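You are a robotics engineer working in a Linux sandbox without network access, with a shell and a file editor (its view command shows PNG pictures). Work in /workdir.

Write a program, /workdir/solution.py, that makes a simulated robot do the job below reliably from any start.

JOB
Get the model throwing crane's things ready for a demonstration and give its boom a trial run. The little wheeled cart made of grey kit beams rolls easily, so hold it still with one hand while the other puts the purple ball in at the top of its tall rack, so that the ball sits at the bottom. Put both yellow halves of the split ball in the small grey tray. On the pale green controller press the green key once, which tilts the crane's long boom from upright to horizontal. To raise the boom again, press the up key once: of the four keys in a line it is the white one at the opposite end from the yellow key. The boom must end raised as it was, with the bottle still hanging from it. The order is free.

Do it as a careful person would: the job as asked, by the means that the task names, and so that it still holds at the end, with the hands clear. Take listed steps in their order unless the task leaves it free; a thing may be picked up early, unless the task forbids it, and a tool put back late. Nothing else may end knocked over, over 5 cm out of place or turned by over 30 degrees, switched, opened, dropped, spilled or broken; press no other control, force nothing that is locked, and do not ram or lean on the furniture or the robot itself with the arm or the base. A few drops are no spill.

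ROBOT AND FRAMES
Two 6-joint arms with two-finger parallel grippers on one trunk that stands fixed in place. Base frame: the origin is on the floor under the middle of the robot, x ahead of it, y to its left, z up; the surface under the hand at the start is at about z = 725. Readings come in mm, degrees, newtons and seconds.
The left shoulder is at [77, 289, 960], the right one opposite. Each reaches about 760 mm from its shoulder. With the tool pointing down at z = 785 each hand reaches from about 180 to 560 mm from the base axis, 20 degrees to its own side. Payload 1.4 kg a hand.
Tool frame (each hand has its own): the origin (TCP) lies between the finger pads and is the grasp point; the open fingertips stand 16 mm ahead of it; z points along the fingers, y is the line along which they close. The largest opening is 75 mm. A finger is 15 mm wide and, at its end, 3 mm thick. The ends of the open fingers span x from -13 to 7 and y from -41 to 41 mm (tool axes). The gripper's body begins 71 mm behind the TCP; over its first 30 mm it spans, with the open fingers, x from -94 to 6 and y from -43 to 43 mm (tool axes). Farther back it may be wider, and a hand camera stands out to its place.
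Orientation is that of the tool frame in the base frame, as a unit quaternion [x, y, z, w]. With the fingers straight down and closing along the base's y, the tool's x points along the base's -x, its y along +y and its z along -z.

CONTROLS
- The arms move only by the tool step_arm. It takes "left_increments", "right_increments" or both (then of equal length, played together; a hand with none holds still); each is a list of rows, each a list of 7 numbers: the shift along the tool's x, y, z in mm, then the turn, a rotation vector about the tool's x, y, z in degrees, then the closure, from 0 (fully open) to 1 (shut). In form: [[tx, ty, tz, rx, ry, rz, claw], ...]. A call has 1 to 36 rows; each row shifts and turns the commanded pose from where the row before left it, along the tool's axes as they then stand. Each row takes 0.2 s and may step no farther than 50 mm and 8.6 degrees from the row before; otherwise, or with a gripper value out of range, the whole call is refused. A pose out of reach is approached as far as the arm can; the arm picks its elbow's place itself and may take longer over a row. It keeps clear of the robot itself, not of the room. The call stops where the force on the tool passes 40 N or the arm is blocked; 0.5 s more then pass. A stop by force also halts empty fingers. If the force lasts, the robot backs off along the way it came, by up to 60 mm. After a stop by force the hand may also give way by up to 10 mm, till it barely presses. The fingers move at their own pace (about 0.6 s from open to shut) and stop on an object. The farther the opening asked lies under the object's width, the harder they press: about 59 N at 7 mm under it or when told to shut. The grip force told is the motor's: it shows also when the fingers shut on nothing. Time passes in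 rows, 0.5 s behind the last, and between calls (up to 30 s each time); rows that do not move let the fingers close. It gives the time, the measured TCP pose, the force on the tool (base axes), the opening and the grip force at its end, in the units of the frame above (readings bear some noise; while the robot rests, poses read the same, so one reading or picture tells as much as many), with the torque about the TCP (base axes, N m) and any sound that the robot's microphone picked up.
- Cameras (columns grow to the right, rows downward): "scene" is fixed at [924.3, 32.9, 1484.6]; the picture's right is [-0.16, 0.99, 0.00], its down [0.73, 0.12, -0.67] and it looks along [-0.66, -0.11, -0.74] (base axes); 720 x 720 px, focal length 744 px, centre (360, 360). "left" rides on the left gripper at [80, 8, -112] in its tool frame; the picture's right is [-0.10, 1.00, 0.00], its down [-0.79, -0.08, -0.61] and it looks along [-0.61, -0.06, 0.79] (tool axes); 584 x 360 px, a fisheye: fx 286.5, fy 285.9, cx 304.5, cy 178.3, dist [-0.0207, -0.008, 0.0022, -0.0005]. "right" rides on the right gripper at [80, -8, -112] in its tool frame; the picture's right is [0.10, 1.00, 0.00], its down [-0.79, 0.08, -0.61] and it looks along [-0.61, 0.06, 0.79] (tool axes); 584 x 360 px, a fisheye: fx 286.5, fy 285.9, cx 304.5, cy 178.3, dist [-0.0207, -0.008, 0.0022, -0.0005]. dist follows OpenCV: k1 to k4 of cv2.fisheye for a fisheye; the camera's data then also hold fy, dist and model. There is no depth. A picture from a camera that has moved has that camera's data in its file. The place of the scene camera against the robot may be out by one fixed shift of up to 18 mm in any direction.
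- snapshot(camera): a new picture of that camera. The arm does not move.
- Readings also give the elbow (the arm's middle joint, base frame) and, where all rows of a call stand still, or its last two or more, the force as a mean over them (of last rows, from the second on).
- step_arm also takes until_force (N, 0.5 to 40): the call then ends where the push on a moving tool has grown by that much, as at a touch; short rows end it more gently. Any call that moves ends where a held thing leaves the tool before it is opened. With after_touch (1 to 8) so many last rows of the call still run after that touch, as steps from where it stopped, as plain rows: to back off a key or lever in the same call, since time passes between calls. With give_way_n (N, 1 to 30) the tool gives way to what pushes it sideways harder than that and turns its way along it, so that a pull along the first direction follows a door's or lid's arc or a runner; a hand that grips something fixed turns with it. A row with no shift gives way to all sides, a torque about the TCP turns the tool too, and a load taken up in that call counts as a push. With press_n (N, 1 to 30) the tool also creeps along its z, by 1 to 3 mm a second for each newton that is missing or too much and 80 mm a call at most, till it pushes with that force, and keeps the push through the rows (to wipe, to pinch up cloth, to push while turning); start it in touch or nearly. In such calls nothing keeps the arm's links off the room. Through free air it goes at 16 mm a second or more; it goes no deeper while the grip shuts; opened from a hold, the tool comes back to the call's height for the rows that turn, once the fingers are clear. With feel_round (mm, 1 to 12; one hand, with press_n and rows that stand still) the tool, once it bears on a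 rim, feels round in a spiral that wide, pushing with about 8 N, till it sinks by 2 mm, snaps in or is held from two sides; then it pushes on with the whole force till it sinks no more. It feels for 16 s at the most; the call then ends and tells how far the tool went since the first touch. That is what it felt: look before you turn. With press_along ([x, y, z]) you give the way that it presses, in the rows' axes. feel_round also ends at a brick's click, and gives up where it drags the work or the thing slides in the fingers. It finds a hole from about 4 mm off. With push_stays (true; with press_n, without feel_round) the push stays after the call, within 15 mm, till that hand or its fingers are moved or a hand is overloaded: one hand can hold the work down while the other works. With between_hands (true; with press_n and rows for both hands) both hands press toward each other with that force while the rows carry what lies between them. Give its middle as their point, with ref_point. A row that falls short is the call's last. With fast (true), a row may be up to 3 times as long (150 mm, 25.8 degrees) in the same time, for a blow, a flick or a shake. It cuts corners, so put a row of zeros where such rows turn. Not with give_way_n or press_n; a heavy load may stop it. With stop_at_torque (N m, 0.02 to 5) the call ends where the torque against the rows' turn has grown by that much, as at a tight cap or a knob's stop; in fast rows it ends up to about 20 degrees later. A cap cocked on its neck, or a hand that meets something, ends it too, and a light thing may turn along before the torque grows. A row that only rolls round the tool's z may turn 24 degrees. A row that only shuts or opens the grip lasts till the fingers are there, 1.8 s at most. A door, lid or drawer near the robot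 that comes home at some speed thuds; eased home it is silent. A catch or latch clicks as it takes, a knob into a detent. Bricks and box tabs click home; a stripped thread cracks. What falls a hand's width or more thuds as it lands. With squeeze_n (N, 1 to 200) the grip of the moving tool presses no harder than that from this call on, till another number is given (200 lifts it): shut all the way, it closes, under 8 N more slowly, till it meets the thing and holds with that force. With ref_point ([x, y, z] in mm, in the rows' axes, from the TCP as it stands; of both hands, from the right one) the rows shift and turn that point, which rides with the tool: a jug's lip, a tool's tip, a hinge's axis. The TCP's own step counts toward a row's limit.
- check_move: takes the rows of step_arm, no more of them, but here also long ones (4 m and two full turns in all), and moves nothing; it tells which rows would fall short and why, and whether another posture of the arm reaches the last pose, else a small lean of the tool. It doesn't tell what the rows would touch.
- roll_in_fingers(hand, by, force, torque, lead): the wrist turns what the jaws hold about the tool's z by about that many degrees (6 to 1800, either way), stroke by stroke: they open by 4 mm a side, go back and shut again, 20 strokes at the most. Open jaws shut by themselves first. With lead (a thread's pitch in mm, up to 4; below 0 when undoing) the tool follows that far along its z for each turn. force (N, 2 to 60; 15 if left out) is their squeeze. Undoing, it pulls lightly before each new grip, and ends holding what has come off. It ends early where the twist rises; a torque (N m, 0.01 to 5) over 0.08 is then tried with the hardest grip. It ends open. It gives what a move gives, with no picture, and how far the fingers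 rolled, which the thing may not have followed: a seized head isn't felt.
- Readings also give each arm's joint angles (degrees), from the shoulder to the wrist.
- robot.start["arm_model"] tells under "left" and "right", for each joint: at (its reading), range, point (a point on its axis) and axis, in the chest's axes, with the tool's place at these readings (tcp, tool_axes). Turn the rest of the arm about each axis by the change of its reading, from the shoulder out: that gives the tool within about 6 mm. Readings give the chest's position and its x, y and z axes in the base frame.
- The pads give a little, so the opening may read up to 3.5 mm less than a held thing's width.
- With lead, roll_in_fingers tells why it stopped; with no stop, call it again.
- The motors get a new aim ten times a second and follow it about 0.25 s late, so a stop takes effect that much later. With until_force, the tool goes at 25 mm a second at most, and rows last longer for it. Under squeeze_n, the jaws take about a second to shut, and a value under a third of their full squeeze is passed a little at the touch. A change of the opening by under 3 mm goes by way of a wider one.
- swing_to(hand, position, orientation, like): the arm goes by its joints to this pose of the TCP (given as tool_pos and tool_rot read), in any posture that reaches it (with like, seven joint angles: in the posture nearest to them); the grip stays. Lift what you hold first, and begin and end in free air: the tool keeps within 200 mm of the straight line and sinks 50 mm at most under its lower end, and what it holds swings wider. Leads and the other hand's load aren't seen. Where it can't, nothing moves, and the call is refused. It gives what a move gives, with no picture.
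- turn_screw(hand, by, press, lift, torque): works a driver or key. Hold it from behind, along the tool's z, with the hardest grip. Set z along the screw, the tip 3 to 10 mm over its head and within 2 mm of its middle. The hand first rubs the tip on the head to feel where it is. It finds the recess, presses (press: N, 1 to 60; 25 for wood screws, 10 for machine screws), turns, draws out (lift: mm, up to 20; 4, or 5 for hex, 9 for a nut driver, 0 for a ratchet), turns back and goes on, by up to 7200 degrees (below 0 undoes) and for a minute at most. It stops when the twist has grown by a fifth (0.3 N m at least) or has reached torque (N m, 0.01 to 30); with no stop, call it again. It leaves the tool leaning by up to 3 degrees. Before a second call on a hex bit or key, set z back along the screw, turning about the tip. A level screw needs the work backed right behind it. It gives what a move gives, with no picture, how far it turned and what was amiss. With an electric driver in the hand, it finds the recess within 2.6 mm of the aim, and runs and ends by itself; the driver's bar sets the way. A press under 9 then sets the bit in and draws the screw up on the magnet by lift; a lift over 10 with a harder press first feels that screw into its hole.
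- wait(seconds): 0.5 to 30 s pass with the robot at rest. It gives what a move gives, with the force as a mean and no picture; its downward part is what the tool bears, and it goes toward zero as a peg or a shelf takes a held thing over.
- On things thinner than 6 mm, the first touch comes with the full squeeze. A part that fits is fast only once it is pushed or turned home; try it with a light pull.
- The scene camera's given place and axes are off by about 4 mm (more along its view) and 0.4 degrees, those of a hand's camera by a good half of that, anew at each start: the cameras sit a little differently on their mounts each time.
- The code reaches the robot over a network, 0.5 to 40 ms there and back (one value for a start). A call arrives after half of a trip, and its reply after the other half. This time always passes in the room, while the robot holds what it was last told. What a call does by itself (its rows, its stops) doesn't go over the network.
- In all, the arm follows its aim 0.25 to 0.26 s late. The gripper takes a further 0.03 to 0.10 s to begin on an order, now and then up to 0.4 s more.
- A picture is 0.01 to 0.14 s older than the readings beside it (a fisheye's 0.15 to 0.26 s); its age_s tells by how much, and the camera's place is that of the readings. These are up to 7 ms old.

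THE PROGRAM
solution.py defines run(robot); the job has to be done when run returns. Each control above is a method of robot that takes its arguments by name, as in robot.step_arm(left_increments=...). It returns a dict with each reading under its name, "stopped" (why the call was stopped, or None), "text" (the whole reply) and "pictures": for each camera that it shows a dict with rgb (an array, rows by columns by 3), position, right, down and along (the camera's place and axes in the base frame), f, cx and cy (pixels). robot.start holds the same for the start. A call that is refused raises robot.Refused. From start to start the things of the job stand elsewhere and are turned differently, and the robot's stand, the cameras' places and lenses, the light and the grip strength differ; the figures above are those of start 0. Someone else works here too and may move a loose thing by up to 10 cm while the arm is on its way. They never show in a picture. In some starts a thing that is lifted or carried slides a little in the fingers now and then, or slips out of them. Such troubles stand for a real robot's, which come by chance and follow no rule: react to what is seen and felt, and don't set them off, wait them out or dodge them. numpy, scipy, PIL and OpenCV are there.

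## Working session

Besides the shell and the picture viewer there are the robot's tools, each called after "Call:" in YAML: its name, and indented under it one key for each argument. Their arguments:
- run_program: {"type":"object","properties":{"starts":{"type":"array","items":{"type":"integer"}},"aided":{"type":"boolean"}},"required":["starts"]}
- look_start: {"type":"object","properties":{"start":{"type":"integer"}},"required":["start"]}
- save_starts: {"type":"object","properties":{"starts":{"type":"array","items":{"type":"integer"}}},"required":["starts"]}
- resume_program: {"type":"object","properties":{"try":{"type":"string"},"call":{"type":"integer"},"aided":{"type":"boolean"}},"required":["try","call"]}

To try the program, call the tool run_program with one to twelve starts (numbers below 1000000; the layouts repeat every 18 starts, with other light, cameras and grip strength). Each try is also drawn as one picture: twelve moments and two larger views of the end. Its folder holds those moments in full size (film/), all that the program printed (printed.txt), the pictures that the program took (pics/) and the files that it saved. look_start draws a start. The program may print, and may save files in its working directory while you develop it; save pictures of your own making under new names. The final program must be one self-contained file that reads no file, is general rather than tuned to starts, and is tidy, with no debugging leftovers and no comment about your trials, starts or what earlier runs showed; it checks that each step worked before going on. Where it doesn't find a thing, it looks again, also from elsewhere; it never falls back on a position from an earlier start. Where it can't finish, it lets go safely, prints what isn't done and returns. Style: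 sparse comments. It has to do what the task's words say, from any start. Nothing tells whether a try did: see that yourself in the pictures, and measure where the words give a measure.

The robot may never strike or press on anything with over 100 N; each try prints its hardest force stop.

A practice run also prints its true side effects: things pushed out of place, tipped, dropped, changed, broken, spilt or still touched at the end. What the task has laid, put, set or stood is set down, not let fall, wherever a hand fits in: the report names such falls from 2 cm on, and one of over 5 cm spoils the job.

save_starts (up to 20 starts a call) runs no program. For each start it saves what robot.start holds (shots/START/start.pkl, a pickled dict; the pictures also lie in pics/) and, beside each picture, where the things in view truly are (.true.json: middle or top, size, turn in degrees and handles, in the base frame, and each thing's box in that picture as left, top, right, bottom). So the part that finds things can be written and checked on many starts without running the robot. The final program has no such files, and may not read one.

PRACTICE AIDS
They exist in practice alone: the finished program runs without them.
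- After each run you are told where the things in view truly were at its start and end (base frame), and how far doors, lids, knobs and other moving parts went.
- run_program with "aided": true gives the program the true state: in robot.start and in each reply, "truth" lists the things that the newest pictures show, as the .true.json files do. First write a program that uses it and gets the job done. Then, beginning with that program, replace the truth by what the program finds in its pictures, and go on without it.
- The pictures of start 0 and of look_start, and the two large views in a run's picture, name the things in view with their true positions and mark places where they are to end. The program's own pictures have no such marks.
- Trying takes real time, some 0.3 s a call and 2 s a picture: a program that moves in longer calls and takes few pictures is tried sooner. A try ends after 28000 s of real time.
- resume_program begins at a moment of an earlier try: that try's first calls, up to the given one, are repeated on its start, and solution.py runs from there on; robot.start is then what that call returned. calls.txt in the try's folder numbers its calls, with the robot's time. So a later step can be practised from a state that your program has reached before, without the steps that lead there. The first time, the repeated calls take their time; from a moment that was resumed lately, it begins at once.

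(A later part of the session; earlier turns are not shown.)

```bash
cd /workdir; cat dev/src/d_cell.py dev/src/e_opts.py dev/src/f_job.py
```

```text
# ---------------------------------------------------------------- the bench

WORLD = Pose([0, 0, 0])
BENCH = Box(WORLD, (-900, -900, 0), (1500, 900, TABLE))
STAND = [Box(WORLD, (-150, -420, 0), (150, 420, 885)), Box.rod((0, 0, 885), (0, 0, 1400), 45)]
BODIES = {
    CART: [((-59, -40, 0), (49, 44, 163)), ((-22, 26, 160), (18, 35, 178)), ((32, -28, 160), (48, 3, 213)),
           ((-43, 40, 0), (31, 87, 74)), ((-84, 16, 0), (72, 72, 57)), ((-65, -75, 0), (52, -38, 32)),
           ((40, 15, 55), (62, 82, 97))],
    CONTROLLER: [((-56, -45, 0), (56, 45, 47))],
    TRAY: [((-70, -43, 0), (70, -40, 35)), ((-70, 40, 0), (70, 43, 35)),
           ((-70, -43, 0), (-67, 43, 35)), ((67, -43, 0), (70, 43, 35))]}
SEAT = np.array([0.0, -6.0, 71.0])


def fixtures(controller):
    """What stands around the controller: the crane with its cable and the room that its boom sweeps, and the printer."""
    crane = controller @ Pose([-251, -232, 0], turn([0, 0, 74]))
    cable = controller([(-72, -32, 13), (-121, -132, 80), (-157, -200, 143), (-188, -239, 167)])
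    printer = controller @ Pose([380, -61, 0], turn([0, 0, 77]))
    return ([Box(crane, (-260, -62, -200), (420, 62, 260), 8), Box(crane, (-260, -30, 0), (800, 30, 750), 15),
             Box(crane, (-40, -100, 0), (100, 0, 20)), Box(printer, (0, -450, 0), (450, 0, 410), 8)]
            + [Box.rod(a, b, 10) for a, b in zip(cable, cable[1:])])


def in_tray(tray, centre):
    return (np.abs(tray.inverse()(centre) - [0, 0, 15]) < [58, 32, 35]).all()


def in_rack(view, cart):
    """Whether the picture shows the ball at the bottom of the rack."""
    rows, columns = np.nonzero(coloured(view, PURPLE))
    towards = cart(SEAT) - view.pose.p
    gap = np.linalg.norm(np.cross(view.rays(np.c_[columns, rows]), towards), axis=1)
    disc = np.pi * (RADIUS * view.focal[0] / np.linalg.norm(towards)) ** 2
    return (gap < RADIUS + 8).sum() > max(0.08 * disc, 0.85 * (gap < 2.5 * RADIUS).sum())


class Cell:
    """The robot and what it knows of the bench."""

    def __init__(self, robot):
        self.robot, self.readings = robot, robot.start
        self.arms = self.left, self.right = Arm(self, "left"), Arm(self, "right")
        self.places, self.fixtures = {}, []
        self.ball, self.racked = None, False
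        self.halves, self.stowed = [], []
        self.pressed = set()

    def step(self, **arguments):
        self.readings = self.robot.step_arm(**arguments)
        return self.readings["stopped"]

    def wait(self, seconds):
        self.readings = self.robot.wait(seconds=seconds)

    def carrier(self, name):
        return next((arm for arm in self.arms if arm.load and arm.load.name == name), None)

    def boxes(self, thing):
        if isinstance(thing, Model):
            return [Box(self.places[thing], low, high) for low, high in BODIES[thing]]
        if thing.opens > 0:
            return [Box.rod(thing.centre - 12 * UP + [x, y, 0], thing.centre - 12 * UP - [x, y, 0], 12)
                    for x, y in ((14, 0), (10, 10), (0, 14), (-10, 10))]
        return [Box.rod(thing.centre, thing.centre, RADIUS)]

    def obstacles(self, arm, but=()):
        stowed = [Round(self.places[TRAY](at), 1, 1) for at in self.stowed]
        things = [thing for thing in [*self.places, self.ball, *self.halves, *stowed] if thing and thing not in but]
        boxes = STAND + self.fixtures + [box for thing in things for box in self.boxes(thing)]
        if len(self.places) < len(BODIES):
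            boxes.append(Box(WORLD, (200, -500, 0), (900, 500, TABLE + 215)))
        if "arm" not in but:
            boxes += (self.right if arm is self.left else self.left).outline()
        return boxes + [BENCH] * (BENCH not in but)

    def scene(self):
        view = View(self.robot.snapshot(camera="scene")["pictures"]["scene"])
        for arm in self.arms:
            if arm.load:
                view.hide_ball(arm.pose(arm.load.in_tool), RADIUS + 35)
        return view

    def views(self):
        """Pictures of the bench, for as long as more are wanted."""
        yield self.scene()
        for arm in self.arms:
            arm.park()
        yield self.scene()
        for x, y, heading in ((230, 200, -10), (300, 60, -35), (300, 60, 35)):
            for arm, sign in ((self.left, 1), (self.right, -1)):
                pose = Pose([x, sign * y, 1030], aim(sign * heading, 15, 0))
                plan = arm.choose([(0, pose, pose)], self.obstacles(arm), 75)
                if plan.cost < 5 and not arm.load:
                    arm.grip(75)
                    arm.travel(plan.posture)
                    view = arm.look()
                    arm.park()
                    yield view

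    def survey(self, *wanted):
        """Looks the bench over till the wanted things are seen, and notes where all that is seen stands."""
        missing = {*wanted, *(model.name for model in BODIES if model not in self.places)}
        missing -= {"ball"} if self.carrier("ball") else set()
        for view in self.views():
            for model in BODIES:
                if model.name in missing or view.dist is None:
                    place = model.locate(view, self.places.get(model))
                    if place:
                        self.places[model] = place
                        missing.discard(model.name)
            if CONTROLLER in self.places and not self.fixtures:
                self.fixtures = fixtures(self.places[CONTROLLER])
            if ("ball" in missing or view.dist is None) and self.note_ball(view):
                missing.discard("ball")
            if ("halves" in missing or view.dist is None) and self.note_halves(view):
                missing.discard("halves")
            print("   survey", missing, {m.name: (p.p[:2], round(p.yaw)) for m, p in self.places.items()}, self.ball and self.ball.centre, self.racked, [(h.centre, h.opens) for h in self.halves], self.stowed)  # DEV
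            if not missing:
                return
        raise Trouble("cannot find the " + " and the ".join(sorted(missing)))

    def note_ball(self, view):
        ball = next(iter(find_rounds(view, PURPLE, [0])), None)
        if (ball is None or ball.support < 0.8) and CART in self.places and in_rack(view, self.places[CART]):
            self.ball, self.racked = None, True
            return True
        if ball and (ball.support >= 0.8 or not self.racked):
            self.ball, self.racked = ball, False
        return self.racked or ball is not None

    def note_halves(self, view):
        if TRAY not in self.places:
            return False
        tray, free = self.places[TRAY], 2 - bool(self.carrier("half"))
        seen = find_rounds(view, GOLD, [1, -1])[:free]
        inside = [tray.inverse()(half.centre) for half in seen if in_tray(tray, half.centre)]
        self.halves = [half for half in seen if not in_tray(tray, half.centre)]
        if len(inside) > len(self.stowed) or len(seen) == free:
            self.stowed = inside
        return len(self.halves) + len(self.stowed) >= free


# ---------------------------------------------------------------- ways to reach things

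POST, POST_IN_TOOL = np.array([-54.5, -30.5, 78.0]), np.array([-3.0, 0.0, 4.0])
MOUTH = np.array([0.0, 0.0, 197.0])


def option(cost, R, point, in_tool, back):
    """Puts a point of the tool on a point of the room, coming from a stand-off."""
    goal = Pose(point - R @ in_tool, R)
    return cost, goal.shifted(back), goal


def plan_pick(cell, arm, thing):
    options, ahead = [], arm.heading_to(thing.centre)
    if thing.opens:
        ways = itertools.product(range(-120, 121, 8), range(-10, 51, 5), range(-20, 21, 10))
    else:
        ways = itertools.product(range(-90, 41, 13), range(0, 46, 9), range(-120, 121, 15))
    for heading, tilt, roll in ways:
        R = aim(ahead + heading, tilt, roll)
        if abs(R[2, 1]) < (0.2 if thing.opens >= 0 else 0.05):
            cost = abs(tilt - 8) * (0.08 if thing.opens < 0 else 0.02) + 30 * R[2, 1] ** 2
            options.append(option(cost, R, thing.centre, thing.in_tool, 30 * UP - 55 * R[:, 2]))
    return arm.choose(options, cell.obstacles(arm, but=[thing, BENCH]), 72, cell.boxes(thing) + [BENCH])


def plan_stow(cell, arm, half, picked):
    """Where in the tray the half goes, leaning little from how it lay when it was picked."""
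    options, tray = [], cell.places[TRAY]
    for heading, tilt, roll in itertools.product(range(-120, 121, 10), range(-5, 46, 5), (-20, 0, 20)):
        R = aim(arm.heading_to(tray.p) + heading, tilt, roll)
        lean = np.degrees(np.arccos(np.clip(R[2] @ picked.R[2], -1, 1)))
        for slot in np.array([(x, 0, 6.0 if half.opens < 0 else 31.0) for x in (-31, 31)]):
            crowding = sum(max(0, 56 - np.linalg.norm((slot - at)[:2])) for at in cell.stowed)
            cost = 0.02 * abs(tilt - 5) + 30 * R[2, 1] ** 2 + (max(0, lean - 12) / 15) ** 2 + 0.3 * crowding
            options.append(option(cost, R, tray(slot), half.in_tool, 75 * UP - 10 * R[:, 2]))
    return arm.choose(options, cell.obstacles(arm, but=[half, BENCH]), 60, [BENCH], loaded=False)


def plan_hold(cell, arm):
    options, cart = [], cell.places[CART]
    for skew, tilt in itertools.product(range(0, 61, 5), range(50, 76, 5)):
        R = aim(cart.yaw + skew, tilt, 0)
        options.append(option(0.03 * skew + 0.05 * abs(tilt - 65), R, cart(POST), POST_IN_TOOL, -80 * R[:, 2]))
    return arm.choose(options, cell.obstacles(arm, but=[CART]), 36, cell.boxes(CART))


def plan_drop(cell, arm):
    options, mouth = [], cell.places[CART](MOUTH)
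    for heading, tilt, roll in itertools.product(range(-60, 61, 15), range(0, 41, 8), range(-90, 91, 15)):
        R = aim(arm.heading_to(mouth) + heading, tilt, roll)
        if abs(R[2, 1]) < 0.3 and (tilt or not heading):
            options.append(option(0.02 * tilt + 2 * abs(R[2, 1]), R, mouth, arm.load.in_tool, 65 * UP))
    return arm.choose(options, cell.obstacles(arm), 62)


def plan_press(cell, arm, key):
    """The shut fingers lean so that the camera beside them sees the keys and the display."""
    options, controller = [], cell.places[CONTROLLER]
    for heading, tilt in itertools.product(range(-25, 26, 5), range(25, 66, 3)):
        R = aim(arm.heading_to(controller(key)) + heading, tilt, 90)
        options.append(option(0.03 * tilt, R, controller(key), FINGERTIP, 65 * UP - 20 * R[:, 2]))
    return arm.choose(options, cell.obstacles(arm, but=[CONTROLLER]), 0, cell.boxes(CONTROLLER))


# ---------------------------------------------------------------- the job

SQUEEZE = 15
TRIES = 6


def pick(cell, arm, thing, plan):
    target = RoundTarget(thing)
    arm.grip(72)
    arm.arrive(plan, target)
    arm.close_in(plan, target, (0.62, 0.33, 0))
    arm.grip(0, SQUEEZE)
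    print("   gripped", arm.opening)  # DEV
    if not 45 < arm.opening < 56:
        raise Trouble(f"the fingers did not close on the {thing.name}")
    arm.load, arm.picked = thing, Plan(0, plan.above, plan.goal.shifted(target.offset), plan.posture)
    cell.halves = [half for half in cell.halves if half is not thing]
    cell.ball = None if cell.ball is thing else cell.ball
    arm.back_out()
    if not arm.holds():
        raise Trouble(f"the {thing.name} slipped")


def put_back(arm):
    arm.travel(arm.picked.posture)
    arm.way_out = arm.picked.above
    arm.move(arm.picked.goal.shifted(25 * UP), within=3)
    arm.move(arm.picked.goal, within=2)
    arm.let_go(68)


def pick_half(cell):
    """Picks the half that is easiest to get into the tray, with the arm that does that best."""
    ways = []
    for half, arm in itertools.product(cell.halves, cell.arms):
        plan = plan_pick(cell, arm, half)
        ways.append((plan.cost + (plan.cost < 40 and plan_stow(cell, arm, half, plan.goal).cost), arm, half, plan))
    _, arm, half, plan = min(ways, key=lambda way: way[0])
    pick(cell, arm, half, plan)
    return arm


def stow(cell, arm):
    half, tray = arm.load, cell.places[TRAY]
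    plan = plan_stow(cell, arm, half, arm.picked.goal)
    target = ModelTarget(TRAY, tray, tray.inverse()(plan.goal(half.in_tool)))
    arm.arrive(plan, target)
    arm.close_in(plan, target, (0.45, 0))
    arm.let_go(60)
    arm.back_out()
    seen = [target.pose.inverse()(h.centre) for h in find_rounds(arm.look(), GOLD, [half.opens]) if in_tray(target.pose, h.centre)]
    print("   stowed", seen)  # DEV
    seen = [at for at in seen if np.linalg.norm(at - target.point) < 25]
    if not seen:
        raise Trouble("the half is not seen in the tray")
    cell.stowed.append(seen[0])


def clear_halves(cell):
    for _ in range(3):
        cell.survey("tray", "halves")
        if len(cell.stowed) == 2:
            return
        arm = cell.carrier("half") or pick_half(cell)
        stow(cell, arm)
        arm.park()
    raise Trouble("a half is still outside the tray")


def hold_cart(cell, arm):
    """Pinches the rack's corner post, centred so that the fingers do not roll the cart."""
    plan, target = plan_hold(cell, arm), ModelTarget(CART, cell.places[CART], POST)
    arm.grip(38)
    arm.arrive(plan, target)
    arm.close_in(plan, target, (0.62, 0.33, 0), within=1.5)
    arm.grip(0, 10)
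    print("   holding", arm.opening)  # DEV
    if not 5 < arm.opening < 18:
        raise Trouble("the fingers did not close on the cart's post")


def load_ball(cell):
    holder, arm = cell.arms
    cell.survey("cart", "ball")
    if cell.racked:
        return
    if not arm.load:
        pick(cell, arm, cell.ball, plan_pick(cell, arm, cell.ball))
    hold_cart(cell, holder)
    plan, target = plan_drop(cell, arm), ModelTarget(CART, cell.places[CART], MOUTH)
    arm.arrive(plan, target)
    arm.close_in(plan, target, (0.4, 0))
    arm.let_go(62)
    cell.wait(1.5)
    arm.back_out()
    cell.racked = in_rack(arm.look(), target.pose)
    if not cell.racked:
        raise Trouble("the ball is not seen at the bottom of the rack")


def tap(cell, arm, depth):
    """One quick stroke on a key and off it; returns whether it clicked."""
    start = arm.command
    # A soft arm that is pushed down also slides outwards, which the stroke's slant makes up for.
    inwards = -turn([0, 0, arm.heading_to(start.p)])[:, 0]
    touch = start.shifted(-HOVER * UP)
    arm.play([touch, touch.shifted(depth * (SLANT * inwards - UP))], stride=10, then=start.shifted(30 * UP))
    return "click" in cell.readings["text"]


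def display_shows(cell, arm, plan, target, patience):
    """Reads the display from beside the keys till it has shown the wanted word or the patience is used up."""


def press(cell, key, word):
    pass


def try_boom(cell):
    pass


def tidy(cell):
    """Frees the hands, except of what they still carry, and takes them clear of the bench."""
    for arm in cell.arms[::-1]:
        if arm.load and not arm.holds():
            arm.load = None
        if not arm.load and arm.claw == 1 and arm.opening > 4:
            arm.grip(min(72, arm.opening + 26))
        arm.park()


def attempt(cell, step):
    for _ in range(TRIES):
        try:
            step(cell)
            return True
        except (Trouble, cell.robot.Refused) as trouble:
            print(f"{step.__name__}: {trouble}")
        finally:
            for _ in range(3):
                try:
                    tidy(cell)
                    break
                except (Trouble, cell.robot.Refused) as trouble:
                    print(f"tidy: {trouble}")
    return False
```

```bash
cd /workdir; cat dev/src/b_vision.py dev/src/b_wround.py dev/src/b_zmodels.py
```

```text
# ---------------------------------------------------------------- seeing

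X, Y, Z = np.eye(3)
BENCH_COLOUR = (62, 60, 56)
SPOTS = np.array(list(itertools.product((330, 480, 630), (-300, -150, 0, 150, 300))))
SIGNS = np.array(list(itertools.product((-1, 1), repeat=3)))


class View:
    """A picture and its camera."""

    def __init__(self, picture):
        self.rgb = picture["rgb"]
        axes = np.array([picture["right"], picture["down"], picture["along"]]).T
        self.pose = Pose(picture["position"], Rotation.from_matrix(axes).as_matrix())
        self.focal = np.array([picture["f"], picture.get("fy", picture["f"])])
        self.centre = np.array([picture["cx"], picture["cy"]]) - 0.5
        self.dist = picture.get("dist")
        self.free = np.ones(self.rgb.shape[:2], np.uint8)
        self.layers = {}
        self.slack = (40, 40, 8, 0.05, 0.05, 15) if self.dist is None else (40, 40, 20, 3, 3, 15)
        if self.dist is not None:
            rows, columns = np.indices(self.free.shape)
            self.free[np.hypot(columns - self.centre[0], rows - self.centre[1]) > 1.03 * self.focal[0]] = 0

    def _stretch(self, angle):
        return np.polyval([*self.dist[::-1], 1], angle ** 2)

    def project(self, points):
        v = (np.asarray(points, float) - self.pose.p) @ self.pose.R
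        if self.dist is None:
            return self.centre + self.focal * v[..., :2] / np.maximum(v[..., 2:], 1)
        off = np.linalg.norm(v[..., :2], axis=-1, keepdims=True) + 1e-9
        angle = np.minimum(np.arctan2(off, v[..., 2:]), 1.7)
        return self.centre + self.focal * v[..., :2] / off * angle * self._stretch(angle)

    def rays(self, pixels):
        v = (np.asarray(pixels, float) - self.centre) / self.focal
        off = np.linalg.norm(v, axis=-1, keepdims=True) + 1e-9
        angle = np.arctan(off) if self.dist is None else off / self._stretch(off / self._stretch(off / self._stretch(off)))
        return np.concatenate([v / off * np.sin(angle), np.cos(angle)], -1) @ self.pose.R.T

    def at_height(self, pixels, z):
        rays = self.rays(pixels)
        return self.pose.p + rays * (z - self.pose.p[2]) / rays[..., 2:]

    def sample(self, image, points):
        return lookup(image, self.project(points))

    def layer(self, sigma):
        """The picture's contrast at one scale, with its slopes down and to the right."""
        if sigma not in self.layers:
            seen = contrast(self.rgb, self.free, sigma)
            self.layers[sigma] = (seen, *np.gradient(seen, axis=(0, 1)))
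        return self.layers[sigma]

    def hide_ball(self, centre, radius):
        self.hide(centre + radius * unit([v for v in itertools.product((-1, 0, 1), repeat=3) if any(v)]))

    def hide(self, corners):
        """Marks what lies behind a convex body as not to be used."""
        share = np.linspace(0, 0.5, 3)[:, None, None, None]
        points = (corners[:, None] * share + corners[None] * (1 - share)).reshape(-1, 3)
        cv2.fillConvexPoly(self.free, cv2.convexHull(self.project(points).round().astype(np.int32)), 0)


def lookup(image, pixels):
    flat = np.asarray(pixels, np.float32).reshape(-1, 2)
    padded = np.zeros((-(-len(flat) // 256) * 256, 2), np.float32)
    padded[:len(flat)] = flat
    values = cv2.remap(image, padded.reshape(-1, 256, 2), None, cv2.INTER_LINEAR)
    return values.reshape(-1, *image.shape[2:])[:len(flat)].reshape(pixels.shape[:-1] + image.shape[2:])


def blur(image, sigma):
    return cv2.GaussianBlur(image, (0, 0), sigma).reshape(image.shape)


def contrast(rgb, free, sigma):
    """Local contrast at one scale, which light and colour cast hardly change."""
    weight = free.astype(np.float32)[..., None]
    logs = np.log(rgb.astype(np.float32) + 25) * weight
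    band = blur(logs, sigma) / (blur(weight, sigma) + 1e-4) - blur(logs, 2.5 * sigma) / (blur(weight, 2.5 * sigma) + 1e-4)
    power = blur((band ** 2).mean(2, keepdims=True) * weight, 4 * sigma) / (blur(weight, 4 * sigma) + 1e-4)
    return band / np.sqrt(power + 0.03 ** 2) * weight


class Part:
    """A rounded rectangle with a thickness; paint may colour its two flat faces."""

    def __init__(self, colour, centre, size, corner, along=X, face=Z, paint=None):
        self.colour, self.half, self.corner, self.paint = np.array(colour, float), np.array(size) / 2, corner, paint
        self.pose = Pose(centre, np.array([along, np.cross(face, along), face]).T)

    def meet(self, eye, rays):
        """Distances, normals and colours where rays from the eye enter the part."""
        o, d = (eye - self.pose.p) @ self.pose.R, rays @ self.pose.R + 1e-9
        middle, reach = -o / d, self.half / np.abs(d)
        near, far = middle - reach, middle + reach
        core, flat = self.half[:2] - self.corner + 1e-3, d[:, :2]
        square = (flat ** 2).sum(1)
        ends = []
        for t, sign in ((near[:, :2].max(1), -1), (far[:, :2].min(1), 1)):
            at = o[:2] + flat * t[:, None]
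            rel = o[:2] - np.sign(at) * core
            b = (rel * flat).sum(1)
            root = np.sqrt(np.maximum(0, b ** 2 - square * ((rel ** 2).sum(1) - self.corner ** 2)))
            ends.append(np.where((np.abs(at) > core).all(1), (sign * root - b) / square, t))
        t = np.maximum(ends[0], near[:, 2])
        hit = np.flatnonzero((t > 0) & (t < np.minimum(ends[1], far[:, 2]) - 1e-3))
        t, d, on_face = t[hit], d[hit], (near[:, 2] > ends[0])[hit]
        at = o + d * t[:, None]
        side = np.c_[at[:, :2] - np.clip(at[:, :2], -core, core), np.full(len(t), 1e-6)]
        normal = unit(np.where(on_face[:, None], -np.sign(d[:, 2:]) * Z, side))
        colour = np.tile(self.colour, (len(t), 1))
        if self.paint and on_face.any():
            colour[on_face] = self.paint(self, at[on_face], d[on_face])
        return hit, t, normal @ self.pose.R.T, colour


def holes(part, at, direction):
    end = part.half[0] - part.corner
    offset = np.c_[wrap(at[:, 0] + end, end / round(end / 4.9) * 2), at[:, 1]]
    through = offset + direction[:, :2] * 2 * part.half[2] / np.abs(direction[:, 2:])
    inside = np.linalg.norm(offset, axis=1, keepdims=True) < 2.7
    clear = np.linalg.norm(through, axis=1, keepdims=True) < 2.5
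    return np.where(inside, np.where(clear, BENCH_COLOUR, part.colour * 0.48), part.colour)


def beam(colour, a, b, face):
    along = np.subtract(b, a)
    face = unit(face - unit(along) * (face @ unit(along)))
    return Part(colour, np.add(a, b) / 2, (np.linalg.norm(along) + 9.4, 9.4, 7.8), 4.7, unit(along), face, holes)


class Model:
    """The look of a thing, in a frame that stands on the bench; a match of sure or more is the thing."""

    def __init__(self, name, parts, sure, grain=1.3, period=360):
        self.name, self.parts, self.sure, self.grain, self.period = name, parts, sure, grain, period
        self.corners = np.vstack([part.pose(SIGNS * part.half) for part in parts])
        self.middle = self.corners.mean(0)

    def render(self, pose, eye, rays):
        """Colours along the rays, which rays meet the thing, and the point of it that each shows or passes."""
        shape = rays.shape[:2]
        eye, rays = pose.inverse()(eye), rays.reshape(-1, 3) @ pose.R
        depth, image = np.full(len(rays), np.inf), np.tile(np.float32(BENCH_COLOUR), (len(rays), 1))
        for part in self.parts:
            towards = part.pose.p - eye
            cone = np.sqrt(max(0, 1 - (part.half @ part.half) / (towards @ towards)))
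            near = np.flatnonzero(rays @ unit(towards) > cone - (cone == 0))
            hit, t, normal, colour = part.meet(eye, rays[near])
            front = t < depth[near[hit]]
            index = near[hit[front]]
            depth[index] = t[front]
            image[index] = colour[front] * (0.72 + 0.28 * normal[front, 2:])
        mask = np.isfinite(depth).reshape(shape)
        gap, nearest = ndimage.distance_transform_edt(~mask, return_indices=True)
        depth = np.where(mask.any(), depth.reshape(shape)[tuple(nearest)], 1.0)
        return image.reshape(*shape, 3), gap if mask.any() else gap + 1e3, eye + rays.reshape(*shape, 3) * depth[..., None]

    def expect(self, view, pose, sigma):
        """Points of the thing that the view should show, with their contrast."""
        step = 2 if sigma > 1.9 else 1
        box, pad = view.project(pose(self.corners)), 5 * sigma
        low = np.maximum(box.min(0) - pad, 0).astype(int)
        high = np.minimum(box.max(0) + pad, view.free.shape[::-1]).astype(int)
        if (high - low).min() < 12:
            return np.zeros((0, 3)), np.zeros((0, 3))
        pixels = np.stack(np.meshgrid(np.arange(low[0], high[0], step), np.arange(low[1], high[1], step)), -1)
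        image, gap, points = self.render(pose, view.pose.p, view.rays(pixels))
        free = view.free[pixels[..., 1], pixels[..., 0]]
        wanted = contrast(image, free, sigma / step)
        use = (gap <= 1.5 * sigma / step + 1) & (free > 0)
        thin = max(1, int(use.sum()) // 9000)
        return points[use][::thin], wanted[use][::thin]

    def fit(self, view, guess, sigmas, slack=(20, 20, 20, 4, 4, 4), start=None):
        """Refines a pose, coarse to fine; slack is how far it may be off. Returns it with its match, 0 to 1."""
        pose, match, slack = start or guess, 0.0, np.array(slack, float)
        for sigma in sigmas:
            points, wanted = self.expect(view, pose, sigma)
            if len(points) < 200:
                return pose, 0.0
            seen, slope_y, slope_x = view.layer(sigma)
            for _ in range(7):
                pivot, room = pose(self.middle), pose(points)
                pixels = view.project(room)
                moves = [room + 0.1 * a for a in (X, Y, Z)] + [room + np.cross(np.radians(0.1) * a, room - pivot) for a in (X, Y, Z)]
                flow = np.stack([view.project(m) - pixels for m in moves], -1) * 10
                J = lookup(slope_x, pixels)[..., None] * flow[:, None, 0] + lookup(slope_y, pixels)[..., None] * flow[:, None, 1]
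                found = lookup(seen, pixels)
                match = float((found * wanted).sum() / np.sqrt((found ** 2).sum() * (wanted ** 2).sum() + 1e-9))
                error = wanted * max(match, 0.6) - found
                weight = 40 / len(points) / (1 + (error ** 2).mean(1, keepdims=True))
                JW = (J * weight[..., None]).reshape(-1, 6).T
                drift = np.r_[pivot - guess(self.middle), rotvec(pose.R @ guess.R.T)]
                step = 1.5 * np.linalg.solve(JW @ J.reshape(-1, 6) + np.diag(0.2 / slack ** 2),
                                             JW @ error.ravel() - 0.2 * drift / slack ** 2)
                spin = turn(step[3:])
                pose = Pose(pivot + step[:3] + spin @ (pose.p - pivot), spin @ pose.R)
        return pose, match

    def track(self, view, guess, reach=48):
        """Finds the thing near where it is expected in a hand camera's picture."""
        points, wanted = self.expect(view, guess, 2.5)
        if len(points) < 200:
            return guess, 0.0
        stamp = np.zeros((*view.free.shape, 3), np.float32)
        u, v = np.clip(view.project(guess(points)).round().astype(int), 0, np.array(view.free.shape[::-1]) - 1).T
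        stamp[v, u] = wanted
        seen = np.pad(view.layer(2.5)[0], ((reach, reach), (reach, reach), (0, 0)))
        scores = cv2.matchTemplate(seen, stamp, cv2.TM_CCORR)
        middle = np.array([u.mean(), v.mean()])
        fits = []
        for row, column in peaks(scores, 3, 9):
            swing = Rotation.align_vectors([view.rays(middle + [column - reach, row - reach])], [view.rays(middle)])[0]
            start = Pose(view.pose.p + swing.apply(guess.p - view.pose.p), swing.as_matrix() @ guess.R)
            fits.append(self.fit(view, guess, (4, 2.5), start=start))
        return self.fit(view, guess, (2, 1.3, 1.3), start=max(fits, key=lambda f: f[1])[0])

    def search(self, view, spot):
        """Finds the thing, turned any way, on the stretch of bench around a spot."""
        cell, side, turns = 2.5, 56, np.arange(0, self.period, 8 * self.grain)
        level = self.corners[self.corners[:, 2] < 85].mean(0)
        span = np.arange(-side - 46, side + 47) * cell
        grid = np.stack(np.meshgrid(span + spot[0], span + spot[1], [TABLE + level[2]]), -1)[:, :, 0]
        seen = contrast(view.sample(view.rgb, grid), view.sample(view.free, grid), self.grain)
        power, spot = (seen ** 2).sum(2), grid.mean((0, 1))
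        rays = unit(spot + grid[:2 * side + 1, :2 * side + 1] - grid[side, side] - view.pose.p)
        scores = []
        for yaw in turns:
            pose = Pose(spot - turn([0, 0, yaw]) @ level, turn([0, 0, yaw]))
            image, gap, points = self.render(pose, view.pose.p, rays)
            use = ((gap < 3) & (points[..., 2] < 85)).astype(np.float32)
            stamp = contrast(image, np.ones_like(use), self.grain) * use[..., None]
            energy = cv2.matchTemplate(power, use, cv2.TM_CCORR) + 0.3 * use.sum()
            scores.append(cv2.matchTemplate(seen, stamp, cv2.TM_CCORR) / np.sqrt(energy * (stamp ** 2).sum() + 1e-3))
        fits = []
        for k, row, column in peaks(np.array(scores), 4, (3, 9, 9)):
            R = turn([0, 0, turns[k]])
            guess = Pose(grid[row + side, column + side] - R @ level, R)
            fits.append(self.fit(view, guess, (4, 4, 2.5, 2) if self.grain > 1 else (2, 1.3), view.slack))
        return self.stand(view, max(fits, key=lambda f: f[1] * self.shown(view, f[0]))[0])

    def locate(self, view, last=None):
        """The thing's place: where it last was, else the best match within reach; None if it isn't seen."""
        best = (None, 0.0) if last is None else self.stand(view, last)
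        for spot in sorted(SPOTS, key=lambda s: np.linalg.norm(s - (SPOTS.mean(0) if last is None else last.p[:2]))):
            if best[1] > self.sure + 0.04:
                break
            best = max(best, self.search(view, spot), key=lambda f: f[1])
        return best[0] if best[1] > self.sure else None

    def shown(self, view, pose):
        return view.sample(view.free, pose(self.corners)).mean() ** 0.5

    def stand(self, view, guess):
        """Refines the place of the thing standing on the bench; returns it with its match."""
        pose, match = self.fit(view, guess, (2, 1.3, 1.0), view.slack)
        upright = Rotation.align_vectors([UP], [pose.R[:, 2]])[0].as_matrix()
        eye, R = view.pose.p, turn([0, 0, bearing(upright @ pose.R[:, 0])])
        ray = upright @ (pose(self.middle) - eye)
        middle = eye + ray * (TABLE + self.middle[2] - eye[2]) / ray[2]
        return Pose(middle - R @ self.middle, R), match * self.shown(view, pose)


def peaks(scores, count, apart):
    found = np.argwhere(scores == ndimage.maximum_filter(scores, apart))
    return found[np.argsort(-scores[tuple(found.T)])[:count]]



PURPLE, GOLD = (112, 148, 70), (14, 33, 140)


class Round:
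    """The ball (opens 0) or a half of the split one that opens up (1) or down (-1)."""

    def __init__(self, centre, opens, support):
        self.centre, self.opens, self.support = centre, opens, support
        self.name, self.colour = ("half", GOLD) if opens else ("ball", PURPLE)
        self.in_tool = np.array([2.0, 0, 16] if opens < 0 else [-6.0, 0, 1])


def coloured(view, colour):
    """The pixels of a colour, given as lowest hue, highest hue and least saturation."""
    hue, saturation, value = cv2.split(cv2.cvtColor(blur(view.rgb, 0.7), cv2.COLOR_RGB2HSV))
    chroma = saturation.astype(np.float32) * value * ((hue >= colour[0]) & (hue <= colour[1]))
    sure = ((saturation > colour[2]) & (chroma > 255 * 14)).astype(np.uint8)
    edge = chroma > 0.45 * cv2.dilate(chroma, np.ones((5, 5)))
    mask = cv2.erode(sure, np.ones((3, 3))) | (cv2.dilate(sure, np.ones((3, 3))) & edge)
    return ndimage.binary_fill_holes(mask) & (view.free > 0)


def fit_round(view, outline, start, opens, spread):
    """Fits a ball (opens is zero) or a half that opens that way to an outline; returns its centre and support."""
    rays, eye = view.rays(outline), view.pose.p
    pixel = np.linalg.norm(start - eye) / view.focal[0]

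    def miss(x):
        towards, axis = x[:3] - eye, turn([x[3], x[4], 0]) @ opens
        nearest = rays * (rays @ towards)[:, None] - towards
        on_rim = np.linalg.norm(rays * (towards @ axis / (rays @ axis + 1e-9))[:, None] - towards, axis=1)
        gap = np.linalg.norm(nearest, axis=1)
        return (gap - RADIUS * np.where(nearest @ axis > 0, gap / on_rim, 1)) / pixel + 0.5

    x = first = np.r_[start, 0, 0]
    for scale in (4, 1.5, 0.8):
        def cost(x):
            return np.r_[np.sqrt(40 / len(rays)) * scale * np.arctan(miss(x) / scale), (x - first) / spread]
        x = least_squares(cost, x, x_scale=[1, 1, 1, 3, 3], max_nfev=15).x
    girth = 5.6 * RADIUS * view.focal[0] / np.linalg.norm(x[:3] - eye)
    return x[:3], (np.abs(miss(x)) < 1.3).sum() / girth


def outlines(view, mask):
    contours = cv2.findContours(mask.astype(np.uint8), cv2.RETR_EXTERNAL, cv2.CHAIN_APPROX_NONE)[0]
    points = np.vstack([np.zeros((0, 2), int)] + [c[:, 0] for c in contours if len(c) > 20])
    inner = cv2.erode(view.free, np.ones((5, 5)), borderValue=0)
    return points[inner[points[:, 1], points[:, 0]] > 0]


def find_rounds(view, colour, ways):
    """The balls or half balls of a colour on the bench, best first."""
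    mask = coloured(view, colour)
    depth, points, found = ndimage.distance_transform_edt(mask), outlines(view, mask), []
    for row, column in peaks(depth, 12, 15):
        if view.rays([column, row])[2] > -0.2:
            continue
        fits = []
        for opens in ways:
            start = view.at_height([column, row], TABLE + RADIUS * (0.3 if opens < 0 else 1))
            start[2] = TABLE + RADIUS * (opens >= 0)
            size = RADIUS * view.focal[0] / np.linalg.norm(start - view.pose.p)
            near = points[np.linalg.norm(points - [column, row], axis=1) < 1.8 * size]
            if depth[row, column] > 0.3 * size and len(near) > 1.5 * size:
                centre, support = fit_round(view, near, start, opens * UP, (60, 60, 1 if view.dist is None else 8, 3.5, 3.5))
                fits.append((support - 0.1 * (opens < 0) - 0.1 * (abs(centre[2] - start[2]) / 15) ** 2, centre, opens))
        found += sorted(fits, key=lambda f: -f[0])[:1]
    kept = []
    for support, centre, opens in sorted(found, key=lambda f: -f[0]):
        if support > 0.35 and all(np.linalg.norm(centre - other.centre) > RADIUS for other in kept):
            kept.append(Round(centre, opens, support))
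    return kept

GREY, BLUE, BLACK, IVORY, PALE = (158, 168, 158), (74, 90, 96), (42, 41, 41), (225, 217, 195), (200, 205, 175)
WHITE, GREEN, YELLOW, TEAL, STEEL = (225, 225, 220), (70, 180, 95), (225, 185, 45), (65, 135, 120), (100, 100, 98)


def hub(colour, radius):
    def paint(part, at, direction):
        return np.where(np.linalg.norm(at[:, :2], axis=1, keepdims=True) < radius, colour, part.colour)
    return paint


def wheel(x, y, diameter, width, colour, radius):
    return Part(BLACK, (x, y, diameter / 2), (diameter, diameter, width), diameter / 2, Y, X, hub(colour, radius))


def well(part, at, direction):
    """The inside of the tray, as seen through its top."""
    core = part.half[:2] - part.corner
    rim = np.linalg.norm(np.maximum(np.abs(at[:, :2]) - core, 0), axis=1, keepdims=True) > part.corner - 2.6
    floor = at[:, :2] + direction[:, :2] * 30 / np.abs(direction[:, 2:])
    wall = np.linalg.norm(np.maximum(np.abs(floor) - core + 3, 0), axis=1, keepdims=True) > part.corner - 3
    return part.colour * np.where(rim, 1, np.where(wall, 0.57, 0.65))


CART_BEAMS = [
    (GREY, (33, 39, 156.5), (-45, 39, 156.5), Y), (GREY, (33, 40, 109), (-45.5, 40, 109), Y),
    (IVORY, (15, 31, 170), (15, 31, 52), Y), (IVORY, (-15.5, 30.5, 170), (-15.5, 31.5, 52), Y),
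    (BLACK, (-47.5, 32, 155.5), (-50.5, -26, 155.5), X), (BLUE, (-47.5, 33, 108.5), (-50.5, -25, 108.5), X),
    (BLACK, (37, 32, 155.5), (40, -26, 155.5), X), (BLUE, (37, 33, 108.5), (40, -25, 108.5), X),
    (GREY, (-54.5, -35, 158), (-54.5, -27, 12.5), X), (GREY, (44, -35, 158.5), (38.5, -28, 13), X),
    (GREY, (-49, -34.5, 156.5), (30, -34.5, 156.5), Z), (GREY, (-49.5, -33.5, 109), (29.5, -33.5, 109), Z),
    (GREY, (-51, 41.5, 57), (-51, -21.5, 39), X), (GREY, (39, 41.5, 57), (39, -21.5, 39), X),
    (GREY, (-51.5, 71.5, 28), (-51.5, -20, 28), X), (GREY, (39, 71.5, 28), (39, -20, 28), X),
    (BLUE, (-51.5, -35.5, 12), (-51, -60, 10), X), (BLUE, (39, -35, 11.5), (39, -60.5, 9.5), X),
    (BLACK, (-33, -2, 125), (-33, 1, 50), X), (BLACK, (35.5, -2.5, 164.5), (32.5, 0.5, 49.5), X),
    (BLUE, (43, -23, 208), (43, -22, 149), X), (GREY, (43, -4, 194), (46, -3, 108), X),
    (BLACK, (32, -29, 54), (-34, -29, 54), Z)]
CART = Model("cart", [beam(*b) for b in CART_BEAMS] + [
    Part(PALE, (-7, 62, 45), (72, 44, 50), 5), Part(WHITE, (-6.5, 64.4, 71), (11, 11, 4), 1.5),
    Part(BLACK, (-6.5, 0, 43), (84, 60, 4), 1), Part((255, 255, 255), (1, -42.5, 23.5), (9, 9, 4), 4.5, X, Y),
    wheel(-73, 44, 56, 20, BLUE, 19), wheel(60, 44, 56, 20, BLUE, 19),
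    wheel(-59, -62.5, 22, 7, IVORY, 6), wheel(47, -62.5, 22, 7, IVORY, 6)], 0.33)

UP_KEY, GREEN_KEY = np.array([-39.0, -11, 47]), np.array([-13.5, -11, 47])
DISPLAY = np.array([18.5, 20.5, 44.5])


def draw_panel():
    """The controller's top, four pixels to the millimetre."""
    image = np.full((400, 480, 3), PALE, np.uint8)

    def fill(colour, centre, outline):
        cv2.fillPoly(image, [np.int32((np.array(outline) + centre[:2]) * [4, -4] + [240, 200])], colour)

    square, arrow = np.array([(-1, -1), (1, -1), (1, 1), (-1, 1)]), np.array([(-4, -3), (4, -3), (0, 4)])
    star = [(r * np.sin(a), r * np.cos(a)) for r, a in zip([4.4, 1.8] * 5, np.radians(range(0, 360, 36)))]
    fill(TEAL, DISPLAY, square * [29, 13])
    fill((160, 170, 148), DISPLAY, square * [26, 10])
    for x, y, colour, sign in ((-39, -11, WHITE, arrow), (-13.5, -11, GREEN, square * [4.2, 1.1]), (12, -11, WHITE, -arrow),
                               (37.5, -11, YELLOW, star), (-39, 21, WHITE, square * [4, 0.5])):
        fill(colour, (x, y), square * 6)
        fill(BLACK, (x, y), sign)
    for x, width in ((-39, 12), (-14, 26), (13.5, 18), (39, 24)):
        fill((150, 153, 130), (x, -26.5), square * [width / 2, 2.5])
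    return image


def panel(part, at, direction):
    return lookup(PANEL, part.pose(at)[:, :2] * [4, -4] + [240, 200])


PANEL = draw_panel()
CONTROLLER = Model("controller", [Part(PALE, (0, 0, 25), (108, 76, 38), 4, paint=panel)] + [
    Part(colour, (x, y, 45), (11, 11, 4), 1.2, paint=panel)
    for x, y, colour in ((-39, -11, WHITE), (-13.5, -11, GREEN), (12, -11, WHITE), (37.5, -11, YELLOW), (-39, 21, WHITE))], 0.49)
TRAY = Model("tray", [Part(STEEL, (0, 0, 34.2), (140, 85, 1.6), 12, paint=well),
                      Part(BENCH_COLOUR, (0, 0, 17), (138, 83, 33), 11)], 0.5, 0.8, 180)


def draw_word(word, left, right):
    """A word as the display shows it, two pixels to the millimetre."""
    image = np.zeros((120, 500), np.uint8)
    cv2.putText(image, word, (20, 100), cv2.FONT_HERSHEY_SIMPLEX, 3, 255, 12)
    x, y, width, height = cv2.boundingRect(image)
    letters = cv2.resize(image[y:y + height, x:x + width], (2 * (right - left), 22), interpolation=cv2.INTER_AREA)
    return blur(-np.pad(letters, 2).astype(np.float32), 1.3)


WORDS = {"UP": draw_word("UP", -21, -1), "LEVEL": draw_word("LEVEL", -21, 21)}


def read_display(view, controller):
    """The word on the controller's display, or None."""
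    spots = controller(DISPLAY + np.stack(np.meshgrid(np.arange(-26, 26, 0.5), np.arange(9, -9, -0.5), [0]), -1)[:, :, 0])
    if view.sample(view.free, spots).mean() < 0.9:
        return None
    text = blur(view.sample(view.rgb, spots).astype(np.float32).mean(2), 0.8)
    scores = {word: cv2.matchTemplate(text[:, :stamp.shape[1] + 16], stamp, cv2.TM_CCOEFF_NORMED).max()
              for word, stamp in WORDS.items()}
    word = max(scores, key=scores.get)
    return word if scores[word] > 0.6 else None
```

```bash
cd /workdir; cat dev/harness.py dev/common.py dev/fake.py dev/show.py dev/use.sh dev/build.sh dev/x5.py; cat runs/012_start2/out.txt | cut -c1-200; ls runs/012_start12
```

```text
import sys, pickle, contextlib, traceback, time
import numpy as np
np.set_printoptions(precision=1,suppress=True,linewidth=200)
class Rec:
    """robot proxy that logs every call"""
    def __init__(s,robot): s._r=robot; s.start=robot.start; s.Refused=robot.Refused; s.log=[]; s.last=robot.start; s.tag=''; s.calls=[]
    def __getattr__(s,name):
        def call(**kw):
            r=getattr(s._r,name)(**kw)
            if name=='snapshot':
                s.log.append(dict(cam=kw['camera'],tag=s.tag,pic=r['pictures'][kw['camera']],truth=r.get('truth'),call=len(s.calls)+1,state={k:v for k,v in s.last.items() if k not in('pictures','truth','text','arm_model')}))
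            elif 'clock' in r:
                s.last=r
                if r['stopped'] or 'sound' in r['text'] or 'heard' in r['text']: print('  !!',len(s.calls)+1,r['stopped'],[l for l in r['text'].split('\n') if not l.startswith(('left_','right_','chest','clock','left j','right j'))])
            s.calls.append((name,kw,{k:v for k,v in r.items() if k not in('pictures','truth')}))
            return r
        return call
def wrap_run(robot,fn):
    rec=Rec(robot); t=time.time()
    with open('out.txt','w',buffering=1) as f, contextlib.redirect_stdout(f):
        try: fn(rec)
        except Exception: traceback.print_exc(file=f)
        print('real',round(time.time()-t))
    pickle.dump(rec.log,open('log.pkl','wb')); pickle.dump(rec.calls,open('calls.pkl','wb'))
    print(open('out.txt').read()[-150:])
def which(robot):
    p=robot.start['pictures']['scene']['position']
    return min(range(18),key=lambda i:np.linalg.norm(pickle.load(open(f'/workdir/shots/{i}/start.pkl','rb'))['pictures']['scene']['position']-p))
import pickle, json, numpy as np, glob, os
def load(i): return pickle.load(open(f'/workdir/shots/{i}/start.pkl','rb'))
def truth(i):
    T={}
    for c in ('scene','left','right'):
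        for t in json.load(open(f'/workdir/shots/{i}/pics/000_{c}.true.json'))['things']:
            l=T.setdefault(t['name'],[])
            key=t.get('centre',t.get('top'))
            if not any(u.get('centre',u.get('top'))==key for u in l): l.append(t)
    return T
def proj(c,P):
    d=np.asarray(P,float)-np.asarray(c['position']); x,y,z=d@np.asarray(c['right']),d@np.asarray(c['down']),d@np.asarray(c['along'])
    if 'dist' not in c: return np.stack([c['cx']+c['f']*x/z,c['cy']+c['f']*y/z],-1)
    r=np.hypot(x,y); th=np.arctan2(r,z); k=c['dist']; td=th*(1+k[0]*th**2+k[1]*th**4+k[2]*th**6+k[3]*th**8)
    return np.stack([c['cx']+c['f']*td*x/r,c['cy']+c['fy']*td*y/r],-1)
def rays(c,uv):
    uv=np.asarray(uv,float); x=(uv[...,0]-c['cx'])/c['f']; y=(uv[...,1]-c['cy'])/c.get('fy',c['f'])
    if 'dist' in c:
        td=np.hypot(x,y)+1e-9; th=td.copy(); k=c['dist']
        for _ in range(6): th=td/(1+k[0]*th**2+k[1]*th**4+k[2]*th**6+k[3]*th**8)
        v=np.stack([np.sin(th)*x/td,np.sin(th)*y/td,np.cos(th)],-1)
    else:
        v=np.stack([x,y,np.ones_like(x)],-1); v/=np.linalg.norm(v,axis=-1,keepdims=True)
    return v@np.array([c['right'],c['down'],c['along']])
def onplane(c,uv,z):
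    r=rays(c,uv); p=np.asarray(c['position']); return p+r*((z-p[2])/r[...,2:3])
from PIL import Image
import cv2
np.set_printoptions(precision=1,suppress=True,linewidth=200)
def runlog(r):
    d=glob.glob(f'/workdir/runs/{r:03d}_*')[0]
    return pickle.load(open(glob.glob(d+'/**/log.pkl',recursive=True)[0],'rb'))
def gam(im,g=0.6): return (255*(im/255.)**g).astype(np.uint8)
def mont(ims,cols,name='a',scale=1):
    h=max(i.shape[0] for i in ims); w=max(i.shape[1] for i in ims)
    rows=(len(ims)+cols-1)//cols; o=np.zeros((rows*h,cols*w,3),np.uint8)
    for k,i in enumerate(ims):
        if i.ndim==2: i=np.dstack([i]*3)
        o[k//cols*h:k//cols*h+i.shape[0],k%cols*w:k%cols*w+i.shape[1]]=i
    if scale!=1: o=cv2.resize(o,None,fx=scale,fy=scale,interpolation=cv2.INTER_AREA if scale<1 else cv2.INTER_CUBIC)
    Image.fromarray(o).save(f'/workdir/dev/{name}.png')
def off(i): return np.r_[np.array(truth(i)['level key'][0]['centre'][:2])-[640,30],0]
def nomcam(i):
    """scene camera of start i in the nominal bench frame (level key at 640,30)"""
    s=load(i); c=dict(s['pictures']['scene']); T=truth(i)
    h=cv2.cvtColor(c['rgb'],cv2.COLOR_RGB2HSV); m=(h[...,0]>115)&(h[...,0]<145)&(h[...,1]>80)
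    n,l,st,ce=cv2.connectedComponentsWithStats(m.astype(np.uint8)); k=1+np.argmax(st[1:,4])
    c['position']=c['position']-(onplane(c,ce[k],751)-T['plastic ball'][0]['centre'])-off(i); return c
def line(im,c,P,col=(255,0,0)):
    P=np.array(P,float); Q=np.concatenate([np.linspace(a,b,12) for a,b in zip(P[:-1],P[1:])])
    ok=(Q-c['position'])@c['along']>30
    cv2.polylines(im,[proj(c,Q[ok]).round().astype(np.int32)],False,col,1)
def rlog(r,i): return pickle.load(open(f'/workdir/runs/{r:03d}_start{i}/log.pkl','rb'))
from common import *
import core; from core import *
class FakeRobot:
    def __init__(s,i): s.start=load(i)
def set_truth(cell,i):
    T=truth(i); o=off(i); c=T['ball cart'][0]; t=T['scrap tray'][0]
    cell.cart=Pose.flat(*c['centre'][:2],c['yaw'])@Pose([6.5,-8.4,0])
    cell.controller=Pose.flat(640+o[0],30+o[1],-118.5)@Pose([13.5,11,0]); cell.printer=Pose.flat(408+o[0],-292+o[1],-41.3)
    cell.tray=Pose.flat(*t['centre'][:2],t['yaw'])
    cell.places={CART:cell.cart,CONTROLLER:cell.controller,TRAY:cell.tray}; cell.fixtures=fixtures(cell.controller)
    cell.ball=Round(np.array(T['plastic ball'][0]['centre']),0,1); cell.halves=[Round(np.r_[h['centre'][:2],751],1,1) for h in T['half of a split ball']]
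def fakecell(i):
    c=Cell(FakeRobot(i)); set_truth(c,i); return c
def setq(cell,arm,q,w=None):
    _,p,R=arm.kin.chain(q[None]); r=dict(cell.readings); s=arm.side
    r[s+'_tool_pos']=p[0]; r[s+'_tool_rot']=Rotation.from_matrix(R[0]).as_quat(); r[s+'_joint angles']=np.insert(q,2,0)
    if w is not None: r[s+'_gripper_width']=w
    cell.readings=r
def desc(R):
    z=R[:,2]; h=bearing(z); t=np.degrees(np.arccos(np.clip(-z[2],-1,1))); r=rotvec(aim(h,t,0).T@R)[2]; return f'h{h:.0f} t{t:.0f} r{r:.0f}'
def logview(e,load=None):
    """masked View of a logged picture"""
    if e['cam']=='scene': return View(e['pic'])
    class R:
        def snapshot(s,camera): return {'pictures':{camera:e['pic']}}
    class C: robot=R(); readings=e['state']
    a=Arm.__new__(Arm); a.cell=C; a.side=e['cam']; a.load=load; return a.look()
def logpose(e,s=None):
    s=s or e['cam']; st=e['state']; return Pose(st[s+'_tool_pos'],Rotation.from_quat(st[s+'_tool_rot']).as_matrix())
from common import *
import sys
r,i=int(sys.argv[1]),int(sys.argv[2]); L=rlog(r,i)
if len(sys.argv)==3: print(' '.join(f"{k}:{e['tag']}/{e['cam'][0]}" for k,e in enumerate(L))); sys.exit()
ims=[]
for k in map(int,sys.argv[5:]):
    e=L[k]; im=gam(e['pic']['rgb'],.75).copy()
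    if e['cam']=='scene': im=cv2.resize(im[120:],None,fx=.6,fy=.6,interpolation=cv2.INTER_AREA)
    cv2.putText(im,f"{k} {e['tag']} c{e['call']}",(5,350),0,.6,(255,60,60),2); ims.append(im)
mont(ims,int(sys.argv[3]),scale=float(sys.argv[4]))
#!/bin/bash
# use.sh module : solution.py runs module.run under the recorder
/workdir/dev/build.sh
cat > /workdir/solution.py <<F
import sys; sys.path.insert(0,'/workdir/dev')
import harness, $1
def run(robot): harness.wrap_run(robot,$1.run)
F
#!/bin/bash
cd /workdir/dev; cat src/*.py > core.py
from fake import *
import harness
def run(robot):
    c=Cell(robot)
    c.survey(); tidy(c)
    for step in (clear_halves,load_ball):
        print(step.__name__,len(robot.calls)); robot.tag=step.__name__[:5]; print('->',attempt(c,step),len(robot.calls),c.readings['clock'])
    c.survey('ball','halves','tray','cart')
   survey set() {'cart': (array([ 417.4, -132.2]), -106), 'controller': (array([681.2,  -8.8]), -119), 'tray': (array([468.9,  58.8]), 45)} [ 591.7 -235.7  751.2] False [(array([540.7, -55.9, 751.2]),
clear_halves 3
   survey set() {'cart': (array([ 417.3, -132.2]), -106), 'controller': (array([681.1,  -8.9]), -119), 'tray': (array([468.9,  58.8]), 45)} [ 591.7 -235.7  751.2] False [(array([540.6, -55.7, 751.2]),
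     sight half [ -8.8 -14.9   3. ]
     sight half [ -8.6 -18.5   3.2]
     sight half [ -6.7 -16.4   3.1]
   gripped 50.8
     sight tray 0.78 [ -5.8 -14.1   2.4] [ 1.8  1.4 -1.5]
     sight tray 0.75 [ -4.6 -16.1   3.1] [ 1.6  1.4 -1.6]
   stowed [array([28.4, 14.4, 33.4])]
   survey set() {'cart': (array([ 417.3, -132.2]), -106), 'controller': (array([681.1,  -8.9]), -119), 'tray': (array([467.3,  61.1]), 46)} [ 591.7 -235.7  751.2] False [(array([540.6, -55.8, 751.2]),
     sight half [  2.  -11.8  -6. ]
     sight half [  3.2 -12.2  -6.8]
     sight half [  2.6 -11.1  -6.6]
clear_halves: the hand does not see the half
   survey set() {'cart': (array([ 417.2, -132.3]), -105), 'controller': (array([681.1,  -8.9]), -119), 'tray': (array([467.3,  61.1]), 46)} [ 591.7 -235.7  751.2] False [(array([540.6, -55.8, 751.2]),
     sight half [  2.1 -11.2  -6.2]
     sight half [  3.1 -11.3  -7.2]
     sight half [ 1.5 -9.7 -5.7]
   gripped 49.6
     sight tray 0.81 [  1.3 -19.1  -0.5] [-1.2  1.1  2.4]
     sight tray 0.79 [  2.3 -20.2  -0.8] [-1.1  0.9  2.3]
     sight tray 0.78 [  2.4 -19.2  -1.6] [-1.2  0.3  2.5]
   stowed [array([-39.1,   4. ,  31.8]), array([22.2,  8.6, 32.4])]
   survey set() {'cart': (array([ 416.9, -132. ]), -106), 'controller': (array([681.1,  -8.9]), -119), 'tray': (array([464.4,  56.7]), 45)} [ 591.7 -235.7  751.2] False [] [array([28.7, 11.8, 26.2]), 
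-> True 86 200.8
load_ball 86
   survey set() {'cart': (array([ 416.9, -132.1]), -105), 'controller': (array([681.1,  -8.9]), -119), 'tray': (array([464.3,  56.8]), 46)} [ 591.7 -235.7  751.2] False [] [array([28.9, 11.8, 26.2]), 
     sight ball [  1.8 -13.9  -1.4]
     sight ball [  1.2 -13.1  -2.5]
     sight ball [  1.1 -11.   -3. ]
     sight ball [ 1.7 -9.5 -4.1]
   gripped 50.2
     sight cart 0.55 [ -0.7 -11.2   1.7] [-0.1  0.8 -1. ]
     sight cart 0.54 [  1.5 -10.9   1.9] [ 0.   0.4 -0.4]
     sight cart 0.49 [ -0.  -11.6   2.1] [-0.2  0.2 -0.8]
   holding 10.8
     sight cart 0.71 [  5.1 -16.4  -0.1] [-2.1  1.3  2.3]
     sight cart 0.7 [  5.1 -18.3  -0.3] [-2.   1.5  2.3]
     sight cart 0.62 [  4.8 -16.2  -1.4] [-1.9  1.3  2.4]
  !! 131 None ['heard: thud']
-> True 138 304.5
   survey set() {'cart': (array([ 418.2, -132.7]), -105), 'controller': (array([681.1,  -8.9]), -119), 'tray': (array([464.3,  56.8]), 45)} None True [] [array([28.7, 11.6, 26.2]), array([-34.7,   6.7
real 578
calls.pkl
calls.txt
film
film.png
log.pkl
out.txt
pics
printed.txt
solution.py
```

```bash
cd /workdir/dev; python show.py 12 12; python show.py 12 2
```

```text
0:/s 1:clear/s 2:clear/l 3:clear/s 4:clear/l 5:clear/l 6:clear/l 7:clear/l 8:clear/l 9:clear/l 10:clear/l 11:clear/l 12:clear/s 13:clear/l 14:clear/l 15:clear/l 16:clear/l 17:clear/s 18:clear/l 19:clear/l 20:clear/l 21:clear/l 22:clear/s 23:clear/l 24:clear/l 25:clear/l 26:clear/l 27:clear/s 28:clear/l 29:clear/l 30:clear/l 31:clear/l 32:clear/s 33:clear/l 34:clear/l 35:clear/l 36:clear/l 37:load_/s 38:load_/r 39:load_/r 40:load_/r 41:load_/r 42:load_/l 43:load_/s 44:load_/l 45:load_/s 46:load_/l 47:load_/s 48:load_/l 49:load_/s 50:load_/l 51:load_/s 52:load_/l 53:load_/l 54:load_/l 55:load_/l 56:load_/r 57:load_/r 58:load_/r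 59:load_/r 60:load_/s
0:/s 1:clear/s 2:clear/l 3:clear/l 4:clear/l 5:clear/l 6:clear/l 7:clear/l 8:clear/s 9:clear/r 10:clear/r 11:clear/r 12:clear/r 13:clear/s 14:clear/r 15:clear/r 16:clear/r 17:clear/r 18:clear/r 19:clear/r 20:clear/r 21:clear/s 22:load_/s 23:load_/r 24:load_/r 25:load_/r 26:load_/r 27:load_/l 28:load_/l 29:load_/l 30:load_/r 31:load_/r 32:load_/r 33:load_/r 34:load_/s
```

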